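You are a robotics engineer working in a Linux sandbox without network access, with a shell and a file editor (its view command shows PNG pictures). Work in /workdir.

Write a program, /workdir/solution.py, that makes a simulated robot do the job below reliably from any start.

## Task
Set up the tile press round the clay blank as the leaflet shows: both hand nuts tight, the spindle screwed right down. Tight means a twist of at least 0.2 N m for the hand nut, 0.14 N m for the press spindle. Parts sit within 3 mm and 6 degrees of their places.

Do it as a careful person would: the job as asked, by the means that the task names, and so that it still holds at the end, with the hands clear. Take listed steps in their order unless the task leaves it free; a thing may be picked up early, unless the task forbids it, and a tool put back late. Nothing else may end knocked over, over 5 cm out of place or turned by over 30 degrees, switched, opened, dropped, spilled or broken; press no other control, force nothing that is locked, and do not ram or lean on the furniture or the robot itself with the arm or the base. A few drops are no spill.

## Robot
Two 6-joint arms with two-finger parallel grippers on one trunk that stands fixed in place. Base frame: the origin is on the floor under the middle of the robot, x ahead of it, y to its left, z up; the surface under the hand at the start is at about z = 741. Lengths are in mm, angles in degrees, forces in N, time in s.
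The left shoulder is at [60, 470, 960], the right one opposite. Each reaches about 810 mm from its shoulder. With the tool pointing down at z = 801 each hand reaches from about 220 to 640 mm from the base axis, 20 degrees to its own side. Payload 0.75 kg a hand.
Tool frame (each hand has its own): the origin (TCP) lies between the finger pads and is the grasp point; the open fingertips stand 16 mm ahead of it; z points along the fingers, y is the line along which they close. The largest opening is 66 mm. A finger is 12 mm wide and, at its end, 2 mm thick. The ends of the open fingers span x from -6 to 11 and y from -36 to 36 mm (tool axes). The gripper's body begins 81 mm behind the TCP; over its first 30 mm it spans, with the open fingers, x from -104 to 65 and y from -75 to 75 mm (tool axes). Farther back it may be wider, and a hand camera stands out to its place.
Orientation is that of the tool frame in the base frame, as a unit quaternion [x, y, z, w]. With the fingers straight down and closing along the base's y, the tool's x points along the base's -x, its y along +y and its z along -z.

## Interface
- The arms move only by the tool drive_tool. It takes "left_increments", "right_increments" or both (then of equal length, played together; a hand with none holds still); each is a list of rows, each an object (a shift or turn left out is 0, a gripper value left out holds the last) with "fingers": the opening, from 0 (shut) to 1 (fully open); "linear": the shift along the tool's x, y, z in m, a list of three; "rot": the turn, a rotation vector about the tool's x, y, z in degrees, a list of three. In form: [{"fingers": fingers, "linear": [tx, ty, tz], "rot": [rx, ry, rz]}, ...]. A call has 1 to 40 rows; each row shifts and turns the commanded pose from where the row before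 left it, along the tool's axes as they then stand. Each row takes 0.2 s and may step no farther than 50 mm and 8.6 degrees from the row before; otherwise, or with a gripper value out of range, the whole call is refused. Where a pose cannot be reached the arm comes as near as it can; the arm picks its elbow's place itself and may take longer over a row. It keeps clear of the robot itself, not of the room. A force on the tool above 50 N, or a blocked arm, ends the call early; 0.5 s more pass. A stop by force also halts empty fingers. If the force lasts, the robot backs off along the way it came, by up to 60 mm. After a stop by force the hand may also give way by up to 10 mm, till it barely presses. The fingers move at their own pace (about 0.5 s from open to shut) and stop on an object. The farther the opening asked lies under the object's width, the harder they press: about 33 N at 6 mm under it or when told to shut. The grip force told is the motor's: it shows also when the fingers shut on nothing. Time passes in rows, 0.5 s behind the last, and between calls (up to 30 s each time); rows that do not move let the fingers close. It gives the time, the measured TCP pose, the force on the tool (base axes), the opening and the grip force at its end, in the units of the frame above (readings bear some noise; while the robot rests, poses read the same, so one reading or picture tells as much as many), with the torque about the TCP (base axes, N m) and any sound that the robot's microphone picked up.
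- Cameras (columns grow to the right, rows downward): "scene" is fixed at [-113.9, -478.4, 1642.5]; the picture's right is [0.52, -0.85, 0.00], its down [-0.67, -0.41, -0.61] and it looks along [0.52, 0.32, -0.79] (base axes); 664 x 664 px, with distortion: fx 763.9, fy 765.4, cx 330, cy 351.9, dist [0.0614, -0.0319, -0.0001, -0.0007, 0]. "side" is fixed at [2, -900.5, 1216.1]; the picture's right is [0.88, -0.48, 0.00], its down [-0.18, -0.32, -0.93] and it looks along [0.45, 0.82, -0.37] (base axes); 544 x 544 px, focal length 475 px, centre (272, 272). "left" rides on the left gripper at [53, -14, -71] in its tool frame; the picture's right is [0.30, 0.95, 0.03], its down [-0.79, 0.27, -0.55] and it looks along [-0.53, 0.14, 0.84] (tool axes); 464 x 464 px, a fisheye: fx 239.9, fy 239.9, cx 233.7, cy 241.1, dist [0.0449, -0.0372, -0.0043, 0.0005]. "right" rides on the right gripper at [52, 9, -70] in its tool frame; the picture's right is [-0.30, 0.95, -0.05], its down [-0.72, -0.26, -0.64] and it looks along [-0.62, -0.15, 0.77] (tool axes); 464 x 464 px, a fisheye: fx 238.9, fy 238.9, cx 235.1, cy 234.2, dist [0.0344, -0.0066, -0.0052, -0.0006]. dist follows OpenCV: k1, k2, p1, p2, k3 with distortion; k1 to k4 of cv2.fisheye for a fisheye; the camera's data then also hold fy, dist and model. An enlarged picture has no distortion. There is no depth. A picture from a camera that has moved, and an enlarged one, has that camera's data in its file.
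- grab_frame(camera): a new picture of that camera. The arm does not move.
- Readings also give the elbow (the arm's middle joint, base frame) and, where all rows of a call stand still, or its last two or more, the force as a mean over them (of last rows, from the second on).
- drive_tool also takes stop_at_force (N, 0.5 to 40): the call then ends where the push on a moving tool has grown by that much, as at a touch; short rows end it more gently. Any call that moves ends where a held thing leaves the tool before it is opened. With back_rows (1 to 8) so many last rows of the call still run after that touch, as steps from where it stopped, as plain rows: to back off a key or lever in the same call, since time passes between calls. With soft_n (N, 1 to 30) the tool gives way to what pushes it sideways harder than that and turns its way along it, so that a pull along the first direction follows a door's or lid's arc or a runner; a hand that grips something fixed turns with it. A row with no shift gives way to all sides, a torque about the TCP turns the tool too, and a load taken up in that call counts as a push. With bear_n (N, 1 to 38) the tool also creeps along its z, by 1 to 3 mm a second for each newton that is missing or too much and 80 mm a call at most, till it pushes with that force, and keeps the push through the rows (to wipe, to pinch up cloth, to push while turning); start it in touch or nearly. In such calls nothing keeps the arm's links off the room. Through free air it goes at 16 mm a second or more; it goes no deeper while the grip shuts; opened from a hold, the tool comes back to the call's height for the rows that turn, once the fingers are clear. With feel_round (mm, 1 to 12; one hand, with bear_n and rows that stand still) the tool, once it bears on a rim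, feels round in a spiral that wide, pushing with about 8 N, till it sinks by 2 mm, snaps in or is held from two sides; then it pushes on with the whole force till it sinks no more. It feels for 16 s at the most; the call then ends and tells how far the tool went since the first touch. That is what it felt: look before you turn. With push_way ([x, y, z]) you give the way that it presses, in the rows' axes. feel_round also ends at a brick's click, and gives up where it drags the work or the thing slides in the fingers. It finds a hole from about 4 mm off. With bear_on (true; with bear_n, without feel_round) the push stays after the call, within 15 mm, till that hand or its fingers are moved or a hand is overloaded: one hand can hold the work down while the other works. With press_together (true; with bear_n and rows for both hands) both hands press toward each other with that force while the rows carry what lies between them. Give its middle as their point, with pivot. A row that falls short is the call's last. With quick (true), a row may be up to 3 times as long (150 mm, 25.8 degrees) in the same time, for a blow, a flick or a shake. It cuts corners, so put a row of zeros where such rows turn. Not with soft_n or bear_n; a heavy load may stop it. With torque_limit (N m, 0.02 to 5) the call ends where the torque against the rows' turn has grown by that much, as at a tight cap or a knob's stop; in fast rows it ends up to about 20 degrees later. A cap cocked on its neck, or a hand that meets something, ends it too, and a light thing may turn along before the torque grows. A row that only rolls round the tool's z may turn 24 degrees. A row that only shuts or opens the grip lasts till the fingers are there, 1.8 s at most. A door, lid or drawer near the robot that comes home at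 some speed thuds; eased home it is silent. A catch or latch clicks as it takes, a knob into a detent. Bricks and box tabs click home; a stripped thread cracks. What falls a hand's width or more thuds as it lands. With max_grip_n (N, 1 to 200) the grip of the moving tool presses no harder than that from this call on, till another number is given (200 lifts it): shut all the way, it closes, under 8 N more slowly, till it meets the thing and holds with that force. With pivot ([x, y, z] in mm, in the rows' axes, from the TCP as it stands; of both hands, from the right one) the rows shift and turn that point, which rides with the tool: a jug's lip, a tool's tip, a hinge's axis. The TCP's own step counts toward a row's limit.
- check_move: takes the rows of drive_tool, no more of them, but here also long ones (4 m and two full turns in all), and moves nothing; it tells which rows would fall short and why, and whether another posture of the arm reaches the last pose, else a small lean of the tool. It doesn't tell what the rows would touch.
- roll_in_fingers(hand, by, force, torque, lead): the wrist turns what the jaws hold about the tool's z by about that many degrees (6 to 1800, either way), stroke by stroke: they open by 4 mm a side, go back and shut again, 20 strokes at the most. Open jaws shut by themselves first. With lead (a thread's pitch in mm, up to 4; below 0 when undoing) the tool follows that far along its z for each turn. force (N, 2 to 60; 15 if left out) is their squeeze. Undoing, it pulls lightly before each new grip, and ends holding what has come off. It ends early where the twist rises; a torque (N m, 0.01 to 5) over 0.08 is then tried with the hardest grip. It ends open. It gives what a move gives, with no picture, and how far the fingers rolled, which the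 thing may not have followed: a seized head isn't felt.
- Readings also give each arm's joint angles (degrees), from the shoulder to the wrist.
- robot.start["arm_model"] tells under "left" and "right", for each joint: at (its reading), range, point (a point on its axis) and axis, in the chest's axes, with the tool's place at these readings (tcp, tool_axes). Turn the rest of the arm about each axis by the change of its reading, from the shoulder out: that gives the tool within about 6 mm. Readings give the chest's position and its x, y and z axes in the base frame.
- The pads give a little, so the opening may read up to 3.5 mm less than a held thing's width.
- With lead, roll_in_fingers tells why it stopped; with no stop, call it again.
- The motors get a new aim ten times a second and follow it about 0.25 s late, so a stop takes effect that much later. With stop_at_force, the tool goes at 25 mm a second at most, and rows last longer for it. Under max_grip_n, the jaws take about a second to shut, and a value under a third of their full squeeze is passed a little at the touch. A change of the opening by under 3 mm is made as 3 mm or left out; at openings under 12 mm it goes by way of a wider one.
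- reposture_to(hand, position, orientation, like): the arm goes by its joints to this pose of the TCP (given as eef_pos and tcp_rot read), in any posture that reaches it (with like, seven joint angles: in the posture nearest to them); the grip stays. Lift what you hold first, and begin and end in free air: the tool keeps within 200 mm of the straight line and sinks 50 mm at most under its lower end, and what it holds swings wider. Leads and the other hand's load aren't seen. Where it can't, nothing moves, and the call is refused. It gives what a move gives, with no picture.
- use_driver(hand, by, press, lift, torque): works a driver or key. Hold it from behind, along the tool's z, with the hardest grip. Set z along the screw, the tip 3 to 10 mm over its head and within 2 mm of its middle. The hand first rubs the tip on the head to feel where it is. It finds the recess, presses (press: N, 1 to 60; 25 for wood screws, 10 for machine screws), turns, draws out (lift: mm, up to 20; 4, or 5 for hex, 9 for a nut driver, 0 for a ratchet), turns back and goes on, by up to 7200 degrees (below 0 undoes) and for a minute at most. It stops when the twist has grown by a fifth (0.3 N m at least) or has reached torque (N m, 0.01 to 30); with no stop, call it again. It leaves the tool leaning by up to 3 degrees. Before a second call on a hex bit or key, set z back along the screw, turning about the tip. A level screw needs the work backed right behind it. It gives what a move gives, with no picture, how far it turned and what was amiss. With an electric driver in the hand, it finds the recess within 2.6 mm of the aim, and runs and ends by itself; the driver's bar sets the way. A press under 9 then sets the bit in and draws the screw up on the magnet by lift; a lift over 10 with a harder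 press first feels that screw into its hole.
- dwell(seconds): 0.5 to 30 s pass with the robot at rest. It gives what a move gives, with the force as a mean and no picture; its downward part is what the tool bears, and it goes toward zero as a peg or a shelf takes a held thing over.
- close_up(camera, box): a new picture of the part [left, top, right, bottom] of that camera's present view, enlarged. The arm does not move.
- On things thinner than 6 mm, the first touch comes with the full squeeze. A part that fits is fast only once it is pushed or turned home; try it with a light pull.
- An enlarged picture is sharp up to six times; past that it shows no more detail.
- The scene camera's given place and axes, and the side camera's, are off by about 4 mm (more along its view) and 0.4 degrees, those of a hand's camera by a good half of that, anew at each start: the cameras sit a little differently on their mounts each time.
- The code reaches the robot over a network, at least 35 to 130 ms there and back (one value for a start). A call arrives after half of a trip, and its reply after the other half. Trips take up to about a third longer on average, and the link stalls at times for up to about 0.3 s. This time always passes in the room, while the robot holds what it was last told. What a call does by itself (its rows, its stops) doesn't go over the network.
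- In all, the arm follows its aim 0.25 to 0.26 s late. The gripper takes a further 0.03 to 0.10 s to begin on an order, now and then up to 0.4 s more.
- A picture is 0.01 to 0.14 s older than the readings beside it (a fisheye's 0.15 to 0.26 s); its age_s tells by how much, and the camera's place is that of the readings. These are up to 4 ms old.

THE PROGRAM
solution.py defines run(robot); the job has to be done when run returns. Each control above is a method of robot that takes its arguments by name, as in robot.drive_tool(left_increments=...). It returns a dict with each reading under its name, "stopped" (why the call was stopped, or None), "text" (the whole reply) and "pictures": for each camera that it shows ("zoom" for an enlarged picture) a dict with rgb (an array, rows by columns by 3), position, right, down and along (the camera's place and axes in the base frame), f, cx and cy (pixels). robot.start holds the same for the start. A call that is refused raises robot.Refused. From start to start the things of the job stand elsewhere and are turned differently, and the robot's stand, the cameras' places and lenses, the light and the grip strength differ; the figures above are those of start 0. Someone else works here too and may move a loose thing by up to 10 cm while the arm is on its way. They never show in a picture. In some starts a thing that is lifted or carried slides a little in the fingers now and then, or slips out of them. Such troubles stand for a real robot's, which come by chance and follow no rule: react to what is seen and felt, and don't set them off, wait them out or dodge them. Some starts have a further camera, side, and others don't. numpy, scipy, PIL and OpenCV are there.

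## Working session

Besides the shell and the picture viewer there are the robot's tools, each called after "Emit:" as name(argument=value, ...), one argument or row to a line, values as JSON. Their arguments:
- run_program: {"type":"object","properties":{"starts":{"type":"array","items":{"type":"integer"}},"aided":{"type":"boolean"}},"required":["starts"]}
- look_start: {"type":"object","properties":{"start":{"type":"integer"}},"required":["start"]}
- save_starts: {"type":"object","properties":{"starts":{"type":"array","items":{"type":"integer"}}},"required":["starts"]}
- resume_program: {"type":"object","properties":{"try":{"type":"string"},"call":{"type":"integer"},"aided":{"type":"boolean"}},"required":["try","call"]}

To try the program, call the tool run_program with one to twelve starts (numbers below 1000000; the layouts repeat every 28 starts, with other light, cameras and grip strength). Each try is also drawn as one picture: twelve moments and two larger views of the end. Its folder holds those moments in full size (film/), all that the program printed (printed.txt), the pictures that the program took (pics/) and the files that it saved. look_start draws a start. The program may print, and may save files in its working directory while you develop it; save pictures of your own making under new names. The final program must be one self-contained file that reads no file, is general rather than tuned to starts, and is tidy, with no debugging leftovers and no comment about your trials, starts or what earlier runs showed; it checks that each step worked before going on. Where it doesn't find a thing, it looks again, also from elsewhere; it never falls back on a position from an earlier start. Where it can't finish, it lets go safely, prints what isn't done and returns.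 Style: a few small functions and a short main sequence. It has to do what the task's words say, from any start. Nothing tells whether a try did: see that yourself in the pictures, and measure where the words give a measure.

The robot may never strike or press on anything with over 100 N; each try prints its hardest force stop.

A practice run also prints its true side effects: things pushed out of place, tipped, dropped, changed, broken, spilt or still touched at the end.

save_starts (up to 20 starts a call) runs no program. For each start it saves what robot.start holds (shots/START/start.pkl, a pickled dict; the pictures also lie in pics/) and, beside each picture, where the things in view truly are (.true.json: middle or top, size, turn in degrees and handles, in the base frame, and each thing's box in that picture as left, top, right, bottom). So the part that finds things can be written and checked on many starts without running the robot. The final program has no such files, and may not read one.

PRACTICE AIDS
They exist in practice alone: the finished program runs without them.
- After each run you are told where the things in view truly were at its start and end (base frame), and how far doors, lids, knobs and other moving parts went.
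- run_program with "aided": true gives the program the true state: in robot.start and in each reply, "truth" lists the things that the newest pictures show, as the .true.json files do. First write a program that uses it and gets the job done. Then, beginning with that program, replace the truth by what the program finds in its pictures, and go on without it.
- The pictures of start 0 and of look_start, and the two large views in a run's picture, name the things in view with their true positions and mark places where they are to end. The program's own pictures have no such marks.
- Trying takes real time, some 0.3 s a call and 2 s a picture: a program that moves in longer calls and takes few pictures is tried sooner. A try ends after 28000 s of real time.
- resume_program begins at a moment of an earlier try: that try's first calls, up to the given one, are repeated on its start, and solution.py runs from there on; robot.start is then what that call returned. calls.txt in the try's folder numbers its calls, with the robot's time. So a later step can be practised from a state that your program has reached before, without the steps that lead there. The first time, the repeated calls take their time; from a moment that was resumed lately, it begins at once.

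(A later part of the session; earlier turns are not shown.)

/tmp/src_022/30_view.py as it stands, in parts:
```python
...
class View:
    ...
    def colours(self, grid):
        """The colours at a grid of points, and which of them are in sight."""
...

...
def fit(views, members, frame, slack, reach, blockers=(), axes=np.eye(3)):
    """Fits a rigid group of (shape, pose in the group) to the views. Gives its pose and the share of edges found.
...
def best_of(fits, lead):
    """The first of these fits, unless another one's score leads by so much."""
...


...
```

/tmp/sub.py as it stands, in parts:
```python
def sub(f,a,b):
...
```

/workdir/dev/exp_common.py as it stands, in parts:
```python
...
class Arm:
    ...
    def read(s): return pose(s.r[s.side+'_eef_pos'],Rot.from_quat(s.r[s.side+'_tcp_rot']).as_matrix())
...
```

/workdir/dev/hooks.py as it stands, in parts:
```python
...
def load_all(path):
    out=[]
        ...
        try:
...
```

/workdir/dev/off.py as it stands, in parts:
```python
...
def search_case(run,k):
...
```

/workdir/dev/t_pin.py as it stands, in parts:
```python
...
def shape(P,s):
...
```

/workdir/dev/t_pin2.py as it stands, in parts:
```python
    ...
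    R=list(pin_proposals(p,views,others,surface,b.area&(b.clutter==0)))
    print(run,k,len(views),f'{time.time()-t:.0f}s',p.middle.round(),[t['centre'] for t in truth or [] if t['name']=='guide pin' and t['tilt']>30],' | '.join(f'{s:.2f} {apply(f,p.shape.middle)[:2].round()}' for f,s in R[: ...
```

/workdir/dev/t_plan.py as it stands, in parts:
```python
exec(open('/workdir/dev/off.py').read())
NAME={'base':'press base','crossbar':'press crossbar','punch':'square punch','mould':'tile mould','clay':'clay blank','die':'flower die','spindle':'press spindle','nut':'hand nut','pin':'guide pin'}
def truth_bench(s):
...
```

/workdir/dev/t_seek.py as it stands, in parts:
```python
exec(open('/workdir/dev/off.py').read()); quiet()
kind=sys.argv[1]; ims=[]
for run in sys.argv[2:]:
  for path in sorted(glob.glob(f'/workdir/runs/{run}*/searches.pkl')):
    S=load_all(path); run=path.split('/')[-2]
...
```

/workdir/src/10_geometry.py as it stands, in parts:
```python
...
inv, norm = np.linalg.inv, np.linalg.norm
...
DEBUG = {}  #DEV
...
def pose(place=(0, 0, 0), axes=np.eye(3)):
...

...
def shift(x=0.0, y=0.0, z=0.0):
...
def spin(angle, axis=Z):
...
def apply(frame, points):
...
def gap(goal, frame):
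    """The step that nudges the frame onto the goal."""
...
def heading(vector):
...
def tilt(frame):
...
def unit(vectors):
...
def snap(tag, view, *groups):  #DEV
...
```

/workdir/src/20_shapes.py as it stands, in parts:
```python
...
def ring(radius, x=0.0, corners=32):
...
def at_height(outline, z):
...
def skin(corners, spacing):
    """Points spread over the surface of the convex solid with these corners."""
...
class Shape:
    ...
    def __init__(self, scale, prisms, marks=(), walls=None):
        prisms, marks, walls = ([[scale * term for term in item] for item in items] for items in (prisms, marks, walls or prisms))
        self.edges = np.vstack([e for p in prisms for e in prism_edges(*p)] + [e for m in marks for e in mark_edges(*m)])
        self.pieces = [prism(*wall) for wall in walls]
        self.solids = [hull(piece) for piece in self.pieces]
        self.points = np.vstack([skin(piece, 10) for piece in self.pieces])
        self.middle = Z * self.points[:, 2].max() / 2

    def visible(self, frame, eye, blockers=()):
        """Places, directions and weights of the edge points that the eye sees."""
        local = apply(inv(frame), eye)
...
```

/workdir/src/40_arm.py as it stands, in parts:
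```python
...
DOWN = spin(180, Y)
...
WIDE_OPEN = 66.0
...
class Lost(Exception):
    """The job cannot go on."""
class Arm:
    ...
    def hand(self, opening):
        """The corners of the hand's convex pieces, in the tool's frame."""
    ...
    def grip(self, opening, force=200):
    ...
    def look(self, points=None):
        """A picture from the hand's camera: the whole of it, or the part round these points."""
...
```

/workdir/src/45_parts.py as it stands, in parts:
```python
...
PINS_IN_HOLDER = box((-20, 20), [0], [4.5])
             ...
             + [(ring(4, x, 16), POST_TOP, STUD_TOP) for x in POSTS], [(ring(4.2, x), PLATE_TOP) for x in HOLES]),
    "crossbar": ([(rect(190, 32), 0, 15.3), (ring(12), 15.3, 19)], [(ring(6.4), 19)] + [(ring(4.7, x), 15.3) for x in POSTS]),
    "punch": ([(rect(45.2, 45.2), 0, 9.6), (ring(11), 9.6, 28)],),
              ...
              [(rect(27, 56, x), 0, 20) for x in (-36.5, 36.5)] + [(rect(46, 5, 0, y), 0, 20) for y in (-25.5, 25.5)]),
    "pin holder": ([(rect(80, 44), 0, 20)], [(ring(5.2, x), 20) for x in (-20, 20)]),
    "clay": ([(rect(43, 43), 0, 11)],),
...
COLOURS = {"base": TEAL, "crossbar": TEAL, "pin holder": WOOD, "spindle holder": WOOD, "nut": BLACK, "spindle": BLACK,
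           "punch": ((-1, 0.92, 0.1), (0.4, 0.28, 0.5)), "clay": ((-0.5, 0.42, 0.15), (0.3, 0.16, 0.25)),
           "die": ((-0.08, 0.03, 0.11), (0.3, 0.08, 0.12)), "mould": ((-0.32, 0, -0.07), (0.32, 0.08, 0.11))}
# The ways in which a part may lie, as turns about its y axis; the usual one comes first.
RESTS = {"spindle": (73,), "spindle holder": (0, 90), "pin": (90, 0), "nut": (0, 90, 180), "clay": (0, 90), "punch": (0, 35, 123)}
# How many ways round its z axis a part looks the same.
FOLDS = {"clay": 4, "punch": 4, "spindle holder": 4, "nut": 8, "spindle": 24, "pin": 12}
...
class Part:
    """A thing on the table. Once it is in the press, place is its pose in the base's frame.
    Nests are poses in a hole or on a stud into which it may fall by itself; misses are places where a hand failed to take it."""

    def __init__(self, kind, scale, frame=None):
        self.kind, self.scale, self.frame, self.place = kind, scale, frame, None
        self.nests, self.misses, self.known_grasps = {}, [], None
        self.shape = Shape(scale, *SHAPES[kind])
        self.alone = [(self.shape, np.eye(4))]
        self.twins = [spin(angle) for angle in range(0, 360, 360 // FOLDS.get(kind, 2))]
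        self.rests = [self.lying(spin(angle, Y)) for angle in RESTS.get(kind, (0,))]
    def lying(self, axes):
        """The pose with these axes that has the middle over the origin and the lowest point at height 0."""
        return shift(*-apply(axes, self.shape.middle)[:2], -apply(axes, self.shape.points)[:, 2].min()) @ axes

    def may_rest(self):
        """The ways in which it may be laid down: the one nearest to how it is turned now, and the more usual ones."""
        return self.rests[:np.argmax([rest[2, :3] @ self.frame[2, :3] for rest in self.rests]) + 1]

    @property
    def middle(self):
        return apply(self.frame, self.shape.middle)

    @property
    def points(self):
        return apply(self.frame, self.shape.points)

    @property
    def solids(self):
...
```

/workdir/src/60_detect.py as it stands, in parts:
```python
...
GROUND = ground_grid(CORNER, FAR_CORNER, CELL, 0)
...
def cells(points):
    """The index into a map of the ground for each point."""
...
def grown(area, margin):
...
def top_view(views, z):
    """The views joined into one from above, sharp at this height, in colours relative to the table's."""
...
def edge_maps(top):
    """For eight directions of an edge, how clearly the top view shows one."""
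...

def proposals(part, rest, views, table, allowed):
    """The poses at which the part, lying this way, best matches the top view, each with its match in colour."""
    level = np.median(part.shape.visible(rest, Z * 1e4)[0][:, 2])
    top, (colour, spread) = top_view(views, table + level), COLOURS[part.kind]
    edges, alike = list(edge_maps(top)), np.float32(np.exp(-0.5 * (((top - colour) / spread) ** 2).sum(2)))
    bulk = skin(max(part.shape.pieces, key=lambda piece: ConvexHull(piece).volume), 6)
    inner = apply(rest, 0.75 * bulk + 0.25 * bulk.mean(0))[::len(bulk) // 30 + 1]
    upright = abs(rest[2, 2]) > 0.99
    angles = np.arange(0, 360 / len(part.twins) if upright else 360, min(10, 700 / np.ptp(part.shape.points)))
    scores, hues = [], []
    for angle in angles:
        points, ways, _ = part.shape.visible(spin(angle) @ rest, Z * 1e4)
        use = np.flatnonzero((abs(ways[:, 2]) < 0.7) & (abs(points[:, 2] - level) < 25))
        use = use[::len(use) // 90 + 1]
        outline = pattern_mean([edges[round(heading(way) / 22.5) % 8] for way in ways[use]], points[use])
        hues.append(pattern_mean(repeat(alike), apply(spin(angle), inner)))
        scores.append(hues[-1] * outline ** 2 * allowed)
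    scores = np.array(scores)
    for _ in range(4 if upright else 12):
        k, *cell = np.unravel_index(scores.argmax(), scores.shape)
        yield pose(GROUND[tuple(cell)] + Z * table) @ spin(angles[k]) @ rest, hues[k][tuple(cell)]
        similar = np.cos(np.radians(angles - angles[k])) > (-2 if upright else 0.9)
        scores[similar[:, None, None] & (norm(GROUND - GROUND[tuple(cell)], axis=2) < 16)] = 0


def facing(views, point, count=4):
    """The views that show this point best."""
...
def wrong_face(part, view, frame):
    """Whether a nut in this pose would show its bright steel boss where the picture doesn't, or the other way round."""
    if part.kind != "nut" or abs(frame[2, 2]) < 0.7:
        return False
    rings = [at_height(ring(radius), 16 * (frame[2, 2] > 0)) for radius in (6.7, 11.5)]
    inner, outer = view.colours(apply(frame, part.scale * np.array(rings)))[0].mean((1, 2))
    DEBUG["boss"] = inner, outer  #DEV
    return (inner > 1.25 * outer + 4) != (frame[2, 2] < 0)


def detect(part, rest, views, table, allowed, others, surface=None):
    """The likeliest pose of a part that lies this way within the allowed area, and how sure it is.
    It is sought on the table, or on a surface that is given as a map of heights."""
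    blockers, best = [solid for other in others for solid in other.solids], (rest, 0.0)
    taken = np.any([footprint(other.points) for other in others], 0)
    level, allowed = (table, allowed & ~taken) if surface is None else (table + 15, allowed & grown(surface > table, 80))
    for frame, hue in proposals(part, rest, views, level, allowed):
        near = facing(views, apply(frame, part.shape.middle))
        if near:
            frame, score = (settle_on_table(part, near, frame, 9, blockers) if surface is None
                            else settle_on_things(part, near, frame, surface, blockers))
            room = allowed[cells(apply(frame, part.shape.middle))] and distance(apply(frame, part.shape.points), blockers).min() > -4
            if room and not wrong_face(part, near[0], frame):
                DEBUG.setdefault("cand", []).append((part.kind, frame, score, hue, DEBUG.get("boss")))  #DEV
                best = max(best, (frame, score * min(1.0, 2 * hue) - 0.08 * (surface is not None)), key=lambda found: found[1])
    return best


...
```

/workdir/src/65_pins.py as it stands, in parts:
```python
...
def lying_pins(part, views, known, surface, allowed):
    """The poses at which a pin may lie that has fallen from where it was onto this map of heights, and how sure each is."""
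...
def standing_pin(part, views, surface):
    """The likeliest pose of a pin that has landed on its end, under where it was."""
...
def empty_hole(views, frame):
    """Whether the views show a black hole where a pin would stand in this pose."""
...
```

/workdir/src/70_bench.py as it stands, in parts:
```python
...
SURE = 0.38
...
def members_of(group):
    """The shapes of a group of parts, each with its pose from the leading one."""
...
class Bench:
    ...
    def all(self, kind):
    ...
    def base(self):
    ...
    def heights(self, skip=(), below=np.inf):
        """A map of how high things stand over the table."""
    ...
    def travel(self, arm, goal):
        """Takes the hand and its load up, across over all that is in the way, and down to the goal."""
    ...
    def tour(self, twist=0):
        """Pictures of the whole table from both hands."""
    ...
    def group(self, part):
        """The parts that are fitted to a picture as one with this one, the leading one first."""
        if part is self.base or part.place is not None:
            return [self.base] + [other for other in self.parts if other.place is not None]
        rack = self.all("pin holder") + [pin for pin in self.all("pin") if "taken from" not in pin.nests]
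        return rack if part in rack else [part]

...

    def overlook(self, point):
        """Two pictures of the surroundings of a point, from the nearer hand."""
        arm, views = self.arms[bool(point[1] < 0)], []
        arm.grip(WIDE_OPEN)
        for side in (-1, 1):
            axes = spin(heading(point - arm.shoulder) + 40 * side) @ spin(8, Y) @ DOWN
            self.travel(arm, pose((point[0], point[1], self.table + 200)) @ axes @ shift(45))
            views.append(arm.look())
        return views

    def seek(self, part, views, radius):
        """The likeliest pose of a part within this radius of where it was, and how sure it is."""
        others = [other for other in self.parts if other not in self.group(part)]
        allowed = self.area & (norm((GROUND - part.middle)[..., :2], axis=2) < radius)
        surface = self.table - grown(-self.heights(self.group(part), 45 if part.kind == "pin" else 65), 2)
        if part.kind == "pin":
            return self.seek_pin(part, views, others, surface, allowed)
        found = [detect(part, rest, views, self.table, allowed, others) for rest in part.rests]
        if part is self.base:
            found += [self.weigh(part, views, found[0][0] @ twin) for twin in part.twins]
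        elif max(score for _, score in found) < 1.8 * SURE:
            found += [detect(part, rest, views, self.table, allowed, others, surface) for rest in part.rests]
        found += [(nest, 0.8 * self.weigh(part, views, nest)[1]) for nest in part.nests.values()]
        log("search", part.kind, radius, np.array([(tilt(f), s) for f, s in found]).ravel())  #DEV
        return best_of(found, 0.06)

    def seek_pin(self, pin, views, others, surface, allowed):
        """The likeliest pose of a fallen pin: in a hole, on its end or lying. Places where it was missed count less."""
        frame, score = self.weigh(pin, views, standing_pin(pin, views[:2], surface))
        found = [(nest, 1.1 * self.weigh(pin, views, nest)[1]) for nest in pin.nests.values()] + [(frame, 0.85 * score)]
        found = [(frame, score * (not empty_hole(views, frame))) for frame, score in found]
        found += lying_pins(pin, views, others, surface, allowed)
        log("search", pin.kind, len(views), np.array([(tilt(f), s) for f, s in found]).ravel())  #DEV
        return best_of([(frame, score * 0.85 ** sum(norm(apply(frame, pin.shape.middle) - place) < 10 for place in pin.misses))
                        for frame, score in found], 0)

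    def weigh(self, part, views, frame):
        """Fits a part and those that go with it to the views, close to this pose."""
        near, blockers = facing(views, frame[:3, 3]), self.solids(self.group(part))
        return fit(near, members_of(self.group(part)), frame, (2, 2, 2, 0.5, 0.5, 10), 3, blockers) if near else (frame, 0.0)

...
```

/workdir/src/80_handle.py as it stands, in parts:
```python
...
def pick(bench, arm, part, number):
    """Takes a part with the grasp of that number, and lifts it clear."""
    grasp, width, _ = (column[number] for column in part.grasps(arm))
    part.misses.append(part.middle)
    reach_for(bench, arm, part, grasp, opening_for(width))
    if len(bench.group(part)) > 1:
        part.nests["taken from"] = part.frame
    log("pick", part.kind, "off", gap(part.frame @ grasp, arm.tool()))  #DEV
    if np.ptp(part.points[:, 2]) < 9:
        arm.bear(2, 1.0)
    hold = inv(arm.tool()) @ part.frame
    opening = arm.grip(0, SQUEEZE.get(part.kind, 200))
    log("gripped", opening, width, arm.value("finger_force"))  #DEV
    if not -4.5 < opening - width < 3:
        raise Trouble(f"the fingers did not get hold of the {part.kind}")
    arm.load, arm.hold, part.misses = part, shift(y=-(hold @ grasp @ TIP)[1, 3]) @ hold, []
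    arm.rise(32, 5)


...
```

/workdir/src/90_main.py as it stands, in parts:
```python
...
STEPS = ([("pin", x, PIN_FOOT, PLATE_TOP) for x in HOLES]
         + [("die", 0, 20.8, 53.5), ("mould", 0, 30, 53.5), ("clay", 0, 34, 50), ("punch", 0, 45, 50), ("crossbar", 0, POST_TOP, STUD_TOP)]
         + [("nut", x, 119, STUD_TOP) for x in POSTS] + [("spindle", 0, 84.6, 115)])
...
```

View /tmp/m.png

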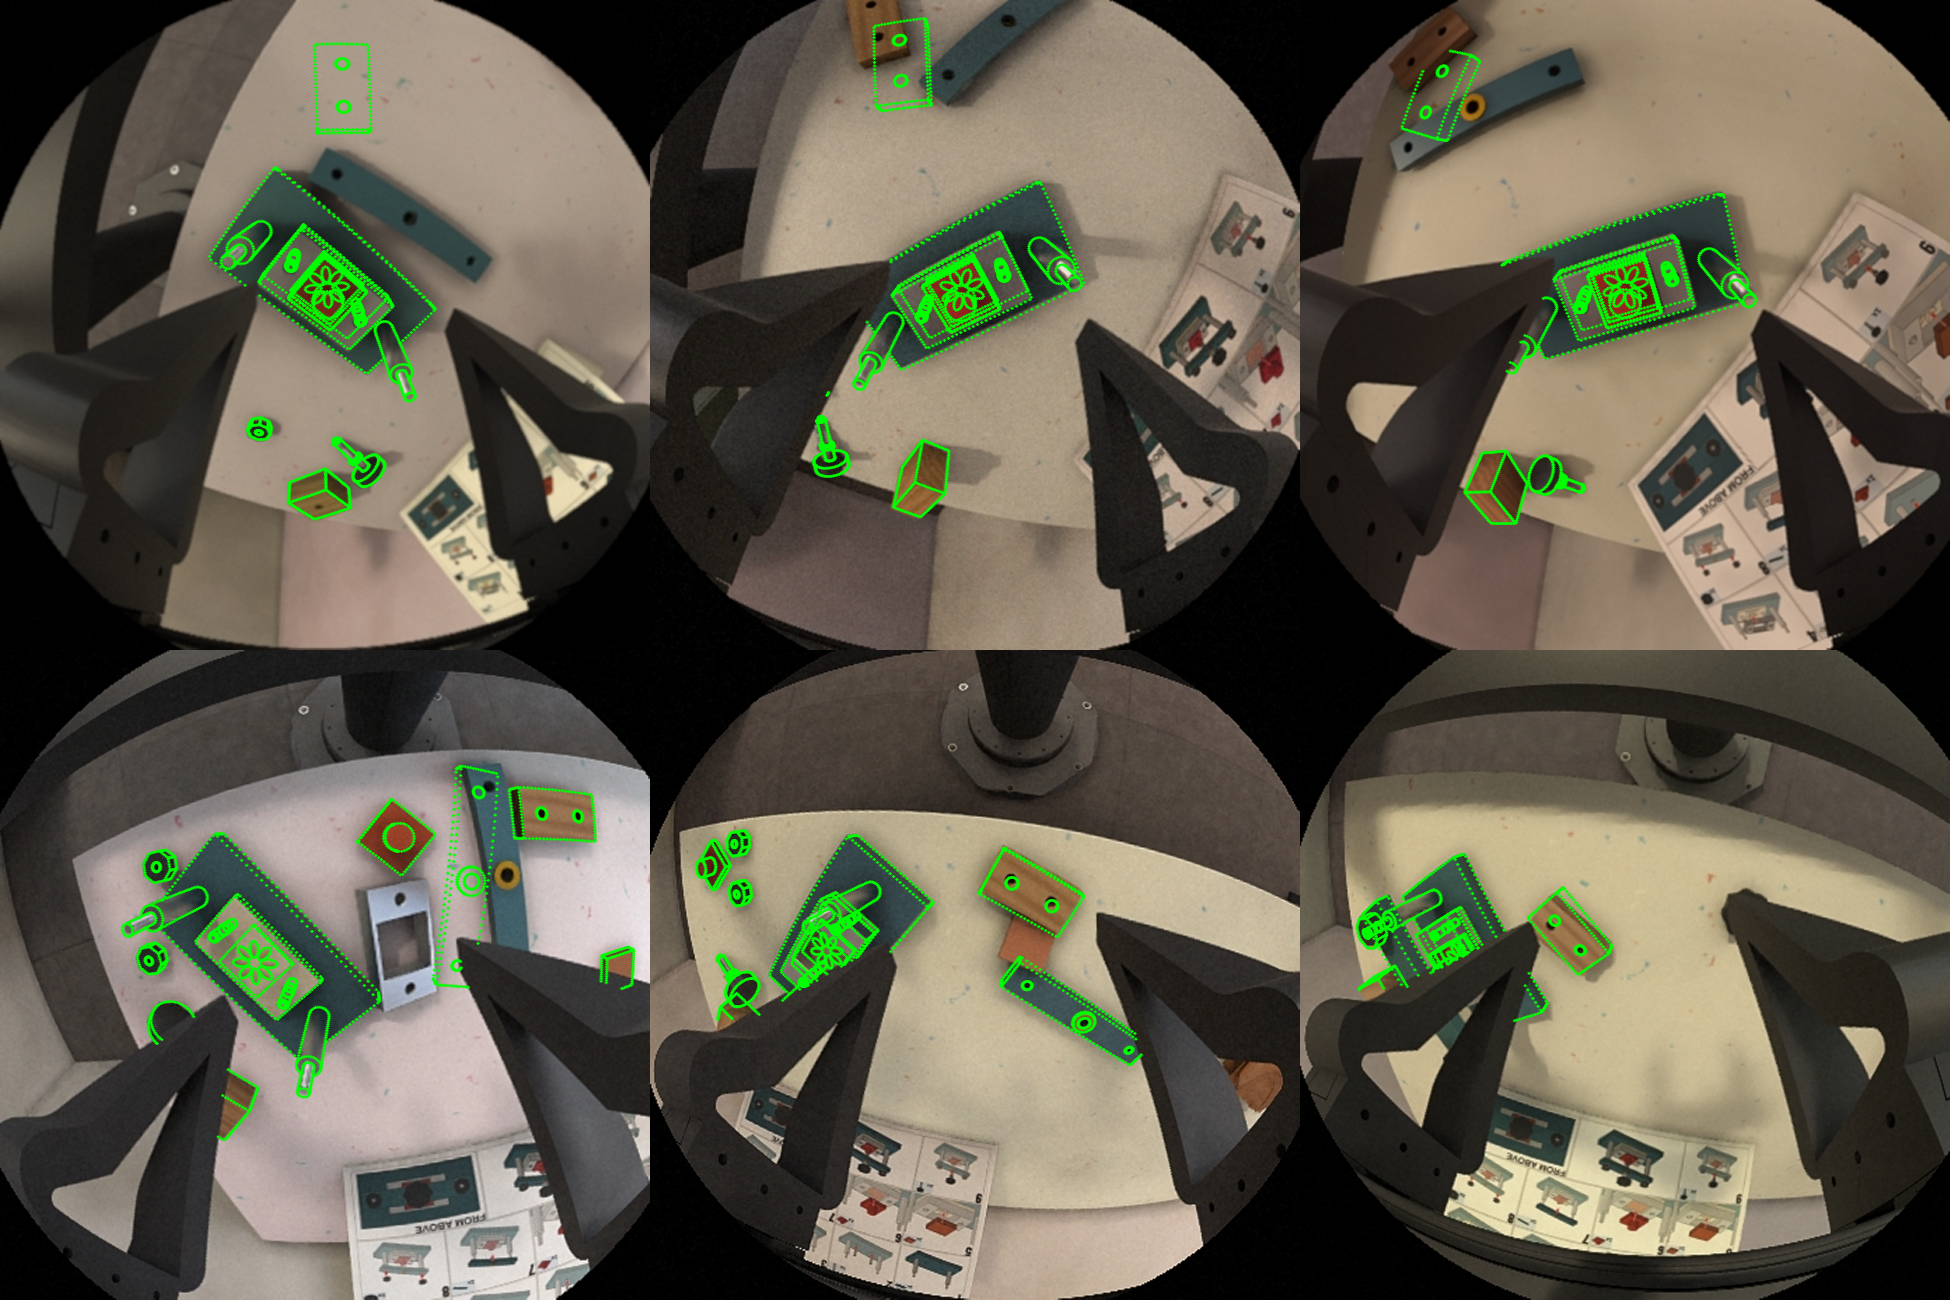

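```bash
cd /workdir && cat > /tmp/p.py <<'E'
exec(open('dev/sub.py').read())
sub('src/45_parts.py','RESTS = {"spindle": (73,),','RESTS = {"spindle": (73, 180),')
sub('src/45_parts.py','''# How many ways round its z axis''','''# Parts with a bright boss on one face: a radius on it, a radius beside it, and whether that face is the top.
BOSSES = {"nut": (6.7, 11.5, False), "crossbar": (9.2, 14.5, True)}
# How many ways round its z axis''')
sub('src/45_parts.py','misses are places where a hand failed to take it."""','misses are poses in which a hand failed to take it."""')
sub('src/45_parts.py','''    @property
    def middle(self):''','''    def credit(self, frame):
        """What a sighting in this pose is worth: less for each time that the part was missed there."""
        here, *missed = (np.r_[apply(seen, self.shape.middle), tilt(seen)] for seen in [frame] + self.misses)
        return 0.85 ** sum(norm(here - there) < 10 for there in missed)

    @property
    def middle(self):''')
sub('src/80_handle.py','part.misses.append(part.middle)','part.misses.append(part.frame)')
sub('src/20_shapes.py','''        self.middle = Z * self.points[:, 2].max() / 2
''','''        self.middle = Z * self.points[:, 2].max() / 2
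        bulk = skin(max(self.pieces, key=lambda piece: ConvexHull(piece).volume), 6)
        self.core = (0.75 * bulk + 0.25 * bulk.mean(0))[::len(bulk) // 30 + 1]
''')
sub('src/60_detect.py','''def proposals(part''','''def likeness(part, top):
    """A map of how like the part's colour the top view is."""
    colour, spread = COLOURS[part.kind]
    return np.float32(np.exp(-0.5 * (((top - colour) / spread) ** 2).sum(2)))


def colour_match(part, views, frame):
    """How well the views show the part's colour in this pose, from 0 to 1."""
    core = apply(frame, part.shape.core)
    return min(1.0, 2 * likeness(part, top_view(views, core[:, 2].max()))[cells(core)].mean())


def proposals(part''')
sub('src/60_detect.py','''    top, (colour, spread) = top_view(views, table + level), COLOURS[part.kind]
    edges, alike = list(edge_maps(top)), np.float32(np.exp(-0.5 * (((top - colour) / spread) ** 2).sum(2)))
    bulk = skin(max(part.shape.pieces, key=lambda piece: ConvexHull(piece).volume), 6)
    inner = apply(rest, 0.75 * bulk + 0.25 * bulk.mean(0))[::len(bulk) // 30 + 1]
    upright = abs(rest[2, 2]) > 0.99
''','''    top, upright = top_view(views, table + level), abs(rest[2, 2]) > 0.99
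    edges, alike = list(edge_maps(top)), likeness(part, top)
''')
sub('src/60_detect.py','apply(spin(angle), inner)))','apply(spin(angle) @ rest, part.shape.core)))')
sub('src/60_detect.py','''    """Whether a nut in this pose would show its bright steel boss where the picture doesn't, or the other way round."""
    if part.kind != "nut" or abs(frame[2, 2]) < 0.7:
        return False
    rings = [at_height(ring(radius), 16 * (frame[2, 2] > 0)) for radius in (6.7, 11.5)]
    inner, outer = view.colours(apply(frame, part.scale * np.array(rings)))[0].mean((1, 2))
    DEBUG["boss"] = inner, outer  #DEV
    return (inner > 1.25 * outer + 4) != (frame[2, 2] < 0)
''','''    """Whether a part in this pose would show its bright boss where the picture doesn't, or the other way round."""
    if part.kind not in BOSSES or abs(frame[2, 2]) < 0.7:
        return False
    (*radii, on_top), upright = BOSSES[part.kind], frame[2, 2] > 0
    rings = [at_height(ring(radius * part.scale), 2 * part.shape.middle[2] * upright) for radius in radii]
    inner, outer = np.median(view.colours(apply(frame, rings))[0][..., 0], 1)
    DEBUG["boss"] = inner, outer  #DEV
    return (inner > 1.25 * outer + 4) != (upright == on_top)
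''')
sub('src/60_detect.py','''                best = max(best, (frame, score * min(1.0, 2 * hue) - 0.08 * (surface is not None)), key=lambda found: found[1])
''','''                score = score * min(1.0, 2 * hue) * part.credit(frame) - 0.08 * (surface is not None)
                best = max(best, (frame, score), key=lambda found: found[1])
''')
s=open('src/70_bench.py').read()
a=s.index('    def overlook(self'); 
s=s[:a]+'''    def overlook(self, point):
        """Two pictures of the surroundings of a point, from the nearer hand."""
        arm, views = self.arms[bool(point[1] < 0)], []
        way = (point - arm.shoulder)[:2]
        above = pose((*arm.shoulder[:2] + unit(way) * np.clip(norm(way), 300, 570), self.table + 200))
        arm.grip(WIDE_OPEN)
        for side in (-1, 1):
            self.travel(arm, above @ spin(heading(way) + 40 * side) @ spin(8, Y) @ DOWN @ shift(45))
            views.append(arm.look())
        return views

    def seek(self, part, views, radius, unknown=()):
        """The likeliest pose of a part within this radius of where it was, and how sure it is.
        Unknown are further parts whose poses can't be relied on."""
        skip = [*self.group(part), *unknown]
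        others = [other for other in self.parts if other not in skip]
        allowed = self.area & (norm((GROUND - part.middle)[..., :2], axis=2) < radius)
        surface = self.table - grown(-self.heights(skip, 45 if part.kind == "pin" else 65), 2)
        if part.kind == "pin":
            return self.seek_pin(part, views, others, surface, allowed)
        found = [detect(part, rest, views, self.table, allowed, others) for rest in part.rests]
        if part is self.base:
            found += [self.weigh(part, views, found[0][0] @ twin) for twin in part.twins]
        elif max(score for _, score in found) < 1.8 * SURE:
            found += [detect(part, rest, views, self.table, allowed, others, surface) for rest in part.rests]
        found += [(nest, 0.9 * self.weigh(part, views, nest)[1] * colour_match(part, views, nest)) for nest in part.nests.values()]
        log("search", part.kind, radius, np.array([(tilt(f), s) for f, s in found]).ravel())  #DEV
        return best_of(found, 0.06)

    def seek_pin(self, pin, views, others, surface, allowed):
        """The likeliest pose of a fallen pin: in a hole, on its end or lying."""
        frame, score = self.weigh(pin, views, standing_pin(pin, views[:2], surface))
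        found = [(nest, 1.1 * self.weigh(pin, views, nest)[1]) for nest in pin.nests.values()] + [(frame, 0.85 * score)]
        found = [(frame, score * (not empty_hole(views, frame))) for frame, score in found]
        found += lying_pins(pin, views, others, surface, allowed)
        log("search", pin.kind, len(views), np.array([(tilt(f), s) for f, s in found]).ravel())  #DEV
        return best_of([(frame, score * pin.credit(frame)) for frame, score in found], 0)

    def weigh(self, part, views, frame):
        """Fits a part and those that go with it to the views, close to this pose."""
        near, blockers = facing(views, frame[:3, 3]), self.solids(self.group(part))
        return fit(near, members_of(self.group(part)), frame, (2, 2, 2, 0.5, 0.5, 10), 3, blockers) if near else (frame, 0.0)

    def note(self, lead, frame):
        """Notes the new pose of a part, and with it those of its group."""
        alike = [frame @ twin for twin in lead.twins] if tilt(frame) < 6 else [frame]
        change = min(alike, key=lambda found: norm(gap(found, lead.frame)[3:])) @ inv(lead.frame)
        for part in self.group(lead):
            part.frame = change @ part.frame

    def check_neighbours(self, lead, views):
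        """Finds those things again that a stray part has knocked aside."""
        for other in dict.fromkeys(self.group(part)[0] for part in self.parts):
            if other is not lead and norm(other.middle - lead.middle) < 300:
                unmoved = self.weigh(other, views, other.frame)[1]
                frame, score = self.seek(other, views, 110, self.group(lead)) if 0 < unmoved < SURE else (None, 0)
                log("neighbour", other.kind, unmoved, score, frame is not None and gap(frame, other.frame))  #DEV
                if score > max(1.2 * SURE, unmoved + 0.2):
                    self.note(other, frame)

    def search(self, part):
        """Finds a part again that is not where it was thought to be: first nearby, then on the whole table."""
        lead, views = self.group(part)[0], self.overlook(part.middle)
        DEBUG.get("searched", lambda *a: None)(self, part, views)  #DEV
        self.check_neighbours(lead, views)
        frame, score = self.seek(lead, views, 170)
        if score < 1.3 * SURE:
            views += self.tour()
            DEBUG.get("searched", lambda *a: None)(self, part, views)  #DEV
            self.check_neighbours(lead, views)
            frame, score = best_of([(frame, score), self.seek(lead, views, 2000)], 0.08)
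        if score < 0.8 * SURE:
            raise Lost(f"the {part.kind} is not to be found lying so that it can be used")
        snap("search", views[0], (lead.alone, frame, []))  #DEV
        self.note(lead, frame)
        if frame is lead.nests.get("taken from"):
            del lead.nests["taken from"]
'''
open('src/70_bench.py','w').write(s)
E
python3 /tmp/p.py
cat > dev/t_search.py <<'E'
exec(open('/workdir/dev/off.py').read())
# t_search.py kinds(comma|all) runprefix...   : replays saved searches
kinds=sys.argv[1]; ims=[]
NAMES={'die':'flower die','mould':'tile mould','clay':'clay blank','punch':'square punch','crossbar':'press crossbar','nut':'hand nut','spindle':'press spindle','pin':'guide pin','base':'press base'}
for run in sys.argv[2:]:
  for path in sorted(glob.glob(f'/workdir/runs/{run}*/searches.pkl')):
    S=load_all(path); run=path.split('/')[-2]; seen={}
    for k,q in enumerate(S):
        kind=q['state']['parts'][q['part']][0]
        if kinds!='all' and kind not in kinds.split(','): continue
        seen[q['part']]=seen.get(q['part'],0)+1
        if seen[q['part']]>2: continue
        b,p,views,truth=search_case(run,k)
        if kind!='base':
            st=[s for s in STEPS if s[0]==kind][b.all(kind).index(p)]
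            p.nests={'seat':b.base.frame@pose(b.scale*np.array([st[1],0,st[2]]))}
        if kind=='pin': p.nests['taken from']=b.all('pin holder')[0].frame@pose(b.scale*PINS_IN_HOLDER[b.all('pin').index(p)])
        print('==',run,k,kind,len(views),[(t['centre'],t.get('yaw'),t.get('tilt')) for t in truth or [] if t['name']==NAMES[kind]])
        lines=[]; _log=log
        def log(*w):
            if w[0]=='neighbour' and w[2]>=SURE or w[0]=='neighbour' and w[2]==0 or w[0]=='search' and w[1]!=kind: return
            _log('   ',*w)
        t=time.time(); b.check_neighbours(p,views); f,sc=b.seek(p,views,170 if len(views)<3 else 2000); log=_log
        print('     ->',apply(f,p.shape.middle).round(),round(heading(f[:3,0])),round(tilt(f)),round(sc,2),f'{time.time()-t:.0f}s')
E
python3 dev/t_search.py die,mould,clay,crossbar,spindle,punch 029_start28 029_start30 029_start31 029_start33 > /tmp/a.txt 2>&1 & python3 dev/t_search.py die,mould,clay,crossbar,spindle,punch 029_start35 029_start37 029_start44 > /tmp/b.txt 2>&1; wait; cat /tmp/a.txt /tmp/b.txt | cut -c1-170
```

```text
== 029_start28 2 die 2 [([451.0, -107.0, 758.0], 119.0, 15)]
     search die 170 [ 0.05  0.26 14.3   0.54  0.51  0.  ]
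     -> [ 448. -105.  760.] 119 14 0.54 2s
== 029_start28 3 mould 2 [([459.0, -121.0, 760.0], 19.0, 25)]
     search mould 170 [ 0.07  0.54 24.32  0.69  0.13  0.21]
     -> [ 456. -119.  762.] 19 24 0.69 2s
== 029_start28 4 clay 2 [([471.0, -350.0, 746.0], 125.0, 0)]
     search clay 170 [ 0.02  0.64 90.01  0.42  7.29  0.54 94.21  0.46  0.3   0.04]
     -> [ 468. -348.  750.] 36 0 0.64 4s
== 029_start28 5 crossbar 2 [([339.0, -73.0, 750.0], -119.0, 0)]
     search crossbar 170 [0.13 0.87 0.27 0.14]
     -> [336. -72. 752.] 61 0 0.87 1s
== 029_start28 6 spindle 2 [([327.0, 49.0, 778.0], 147.0, 180)]
     search spindle 170 [ 72.98   0.64 179.95   0.26  72.91   0.05 177.3    0.13   0.42   0.  ]
     -> [324.  69. 759.] -87 73 0.64 5s
== 029_start28 7 spindle 2 [([327.0, 49.0, 778.0], 147.0, 180)]
     search spindle 170 [ 72.98   0.31 179.78   0.72   0.42   0.  ]
     -> [322.  51. 780.] -173 180 0.72 3s
== 029_start30 1 die 2 [([549.0, 258.0, 767.0], 168.0, 16)]
     search die 170 [ 0.    0.   15.71  0.36  0.18  0.  ]
     -> [551. 260. 769.] 167 16 0.36 2s
== 029_start30 2 die 16 [([549.0, 258.0, 767.0], 168.0, 16)]
     search die 2000 [ 0.05  0.26 15.79  0.47  0.18  0.  ]
     -> [551. 260. 768.] 168 16 0.47 5s
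== 029_start30 3 mould 2 [([474.0, 355.0, 757.0], 56.0, 0)]
     search mould 170 [0.02 0.68 0.38 0.1 ]
     -> [476. 358. 755.] 56 0 0.68 1s
== 029_start30 4 clay 2 [([427.0, 350.0, 753.0], 125.0, 0)]
     search clay 170 [ 0.01  0.71 90.04  0.45  0.3   0.05]
     -> [430. 352. 752.] 36 0 0.71 2s
== 029_start30 5 crossbar 2 [([452.0, 324.0, 757.0], 176.0, 180)]
     neighbour pin holder 0.16 0.11 [-54.37  85.54   1.08  -0.04   0.14 -27.45]
     search crossbar 170 [0.   0.   0.   0.   0.38 0.08]
     -> [412. 242. 853.] 164 0 0.08 4s
== 029_start30 6 spindle 2 [([301.0, 23.0, 763.0], -179.0, 73)]
     search spindle 170 [ 73.18   0.7  179.94   0.22   0.31   0.  ]
     -> [302.  24. 764.] 46 73 0.7 3s
== 029_start30 7 spindle 2 [([411.0, 238.0, 859.0], -110.0, 0)]
     neighbour pin holder 0.02 0.11 [-54.53  85.7    1.04  -0.05   0.14 -27.01]
     search spindle 170 [ 73.     0.67 179.99   0.37  89.61   0.63 147.29   0.07   0.3    0.2 ]
     -> [554. 231. 763.] -12 73 0.67 7s
== 029_start31 2 die 2 [([402.0, 47.0, 742.0], 34.0, 0)]
     search die 170 [0.05 0.63 3.31 0.56 0.27 0.  ]
     -> [401.  48. 739.] 34 0 0.63 2s
== 029_start31 3 die 2 [([413.0, 36.0, 742.0], 29.0, 0)]
     search die 170 [0.06 0.65 2.44 0.57 0.27 0.  ]
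     -> [412.  37. 739.] 29 0 0.65 2s
== 029_start31 4 mould 2 [([388.0, -82.0, 756.0], -178.0, 27)]
     neighbour crossbar 0.14 0.87 [  -3.42   31.02    0.8    -0.17   -0.07 -162.51]
     search mould 170 [ 0.05  0.41 22.77  0.46  0.14  0.09]
     -> [390. -79. 745.] 7 0 0.41 3s
== 029_start31 5 mould 16 [([388.0, -82.0, 756.0], -178.0, 27)]
     neighbour crossbar 0.17 0.9 [  -3.8    31.35   -0.28   -0.37   -0.01 -162.53]
     search mould 2000 [0.06 0.45 2.59 0.39 0.14 0.1 ]
     -> [390. -79. 745.] 7 0 0.45 7s
== 029_start33 0 die 2 [([559.0, 337.0, 737.0], -71.0, 0)]
     search die 170 [0.05 0.64 1.14 0.14 0.47 0.  ]
     -> [556. 343. 734.] 109 0 0.64 2s
== 029_start33 2 die 2 [([518.0, 334.0, 750.0], -81.0, 16)]
     search die 170 [ 0.04  0.3  15.78  0.62  0.16  0.  ]
     -> [516. 340. 746.] 99 16 0.62 2s
== 029_start33 3 mould 2 [([408.0, 237.0, 740.0], 155.0, 0)]
     search mould 170 [0.03 0.72 0.19 0.31]
     -> [406. 242. 738.] 156 0 0.72 1s
== 029_start33 4 clay 2 [([440.0, 269.0, 736.0], -154.0, 180)]
     search clay 170 [ 0.04  0.76 90.    0.35  0.2   0.06]
     -> [438. 274. 733.] 26 0 0.76 2s
== 029_start33 5 crossbar 2 [([325.0, 261.0, 740.0], 51.0, 0)]
     neighbour pin holder 0.29 0.28 [-36.64  32.76   0.66  -0.02   0.02 -29.5 ]
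     search crossbar 170 [0.   0.   0.   0.   0.27 0.03]
     -> [0. 0. 9.] 0 0 0.0 4s
== 029_start33 6 crossbar 16 [([325.0, 261.0, 740.0], 51.0, 0)]
     neighbour pin holder 0.22 0.28 [-37.01  31.89  -0.1    0.03  -0.05 -29.7 ]
     search crossbar 2000 [0.   0.   0.   0.   0.27 0.02]
     -> [0. 0. 9.] 0 0 0.0 8s
== 029_start35 2 die 2 [([416.0, 70.0, 738.0], 74.0, 0)]
     search die 170 [0.06 0.66 1.85 0.63 0.06 0.  ]
     -> [415.  75. 736.] 74 0 0.66 2s
== 029_start35 3 die 2 [([483.0, 276.0, 759.0], -90.0, 0)]
     search die 170 [0.   0.14 3.   0.65 0.17 0.65]
     -> [481. 281. 759.] 90 0 0.65 2s
== 029_start35 4 mould 2 [([340.0, 294.0, 741.0], 63.0, 0)]
     search mould 170 [0.03 0.79 0.08 0.15]
     -> [337. 299. 739.] 63 0 0.79 1s
== 029_start35 5 clay 2 [([403.0, 268.0, 737.0], 152.0, 0)]
     search clay 170 [ 0.04  0.79 89.94  0.53  0.31  0.06]
     -> [400. 272. 736.] 62 0 0.79 2s
== 029_start35 6 punch 2 [([618.0, 24.0, 745.0], 92.0, 0)]
     search punch 170 [  0.03   0.7   34.97   0.5  123.01   0.49   0.42   0.02]
     -> [617.  28. 745.] 1 0 0.7 3s
== 029_start35 7 crossbar 2 [([448.0, 78.0, 741.0], 85.0, 0)]
     search crossbar 170 [0.23 0.94 0.18 0.07]
     -> [447.  83. 740.] 86 0 0.94 1s
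== 029_start35 8 spindle 2 [([429.0, -158.0, 770.0], -176.0, 180)]
     search spindle 170 [ 73.03   0.32 179.82   0.6   71.92   0.12 180.     0.     0.68   0.  ]
     -> [ 430. -154.  769.] -168 180 0.6 5s
== 029_start35 9 spindle 16 [([429.0, -158.0, 770.0], -176.0, 180)]
     search spindle 2000 [ 73.02   0.29 179.88   0.72   0.68   0.02]
     -> [ 430. -153.  769.] -169 180 0.72 7s
== 029_start37 3 die 2 [([566.0, 299.0, 744.0], 83.0, 0)]
     search die 170 [0.05 0.55 1.6  0.07 0.05 0.  ]
     -> [566. 298. 739.] 83 0 0.55 2s
== 029_start37 4 mould 2 [([401.0, 209.0, 747.0], 40.0, 0)]
     search mould 170 [0.03 0.62 2.8  0.55 0.23 0.22]
     -> [400. 209. 743.] 40 0 0.62 2s
== 029_start37 5 clay 2 [([456.0, 256.0, 743.0], -162.0, 0)]
     search clay 170 [ 0.01  0.7  90.1   0.39  0.23  0.04]
     -> [455. 255. 739.] 18 0 0.7 2s
== 029_start37 6 punch 2 [([304.0, 21.0, 751.0], -168.0, 0)]
     neighbour spindle 0.35 0.31 [ -13.34 -107.67    0.46   -0.04   -0.24  102.12]
     search punch 170 [  0.05   0.67  34.97   0.43 123.04   0.45   1.53   0.58   1.65   0.59 138.71   0.51   0.5    0.2 ]
     -> [303.  20. 749.] 11 0 0.67 12s
== 029_start37 7 crossbar 2 [([399.0, 349.0, 747.0], 73.0, 180)]
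     neighbour pin holder 0.16 0.79 [-41.24  31.45  -0.41  -0.14   0.01   8.73]
     search crossbar 170 [0.   0.   0.   0.   0.34 0.04]
     -> [0. 0. 9.] 0 0 0.0 3s
== 029_start37 8 crossbar 16 [([399.0, 349.0, 747.0], 73.0, 180)]
     neighbour pin holder 0.16 0.77 [-41.96  31.04  -0.5   -0.14   0.01   9.5 ]
     search crossbar 2000 [0.   0.   0.   0.   0.34 0.02]
     -> [0. 0. 9.] 0 0 0.0 7s
== 029_start44 2 die 2 [([486.0, -112.0, 758.0], 33.0, 15)]
     search die 170 [ 0.    0.   15.1   0.42  0.09  0.  ]
     -> [ 487. -113.  761.] 34 15 0.42 2s
== 029_start44 3 die 16 [([486.0, -112.0, 758.0], 33.0, 15)]
     search die 2000 [ 0.    0.   15.01  0.48  0.09  0.  ]
     -> [ 488. -113.  759.] 33 15 0.48 5s
== 029_start44 4 mould 2 [([466.0, -103.0, 759.0], 140.0, 26)]
     search mould 170 [ 0.04  0.44 26.8   0.65  0.12  0.22]
     -> [ 468. -103.  759.] 140 27 0.65 2s
== 029_start44 5 clay 2 [([437.0, 9.0, 751.0], -109.0, 155)]
     search clay 170 [ 0.    0.   89.99  0.29 23.25  0.47 85.02  0.32  0.14  0.06]
     -> [434.   7. 765.] 73 23 0.47 5s
== 029_start44 6 crossbar 2 [([489.0, 44.0, 747.0], -91.0, 0)]
     neighbour pin holder 0.31 0.72 [-5.34  1.11  0.61  0.1   0.01  3.15]
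     search crossbar 170 [0.1  0.84 0.18 0.01]
     -> [491.  44. 749.] 89 0 0.84 2s
== 029_start44 7 spindle 2 [([332.0, -266.0, 777.0], 35.0, 180)]
     neighbour pin holder 0.3 0.84 [-5.91  1.5   0.88  0.16 -0.02  3.23]
     search spindle 170 [ 73.04   0.36 179.95   0.33  73.53   0.25 177.45   0.08   0.4    0.01]
     -> [ 328. -288.  755.] 65 73 0.36 7s
== 029_start44 8 spindle 16 [([332.0, -266.0, 777.0], 35.0, 180)]
     search spindle 2000 [ 72.94   0.3  179.85   0.65  73.38   0.27 123.92   0.37   0.4    0.01]
     -> [ 334. -267.  779.] -173 180 0.65 12s
```

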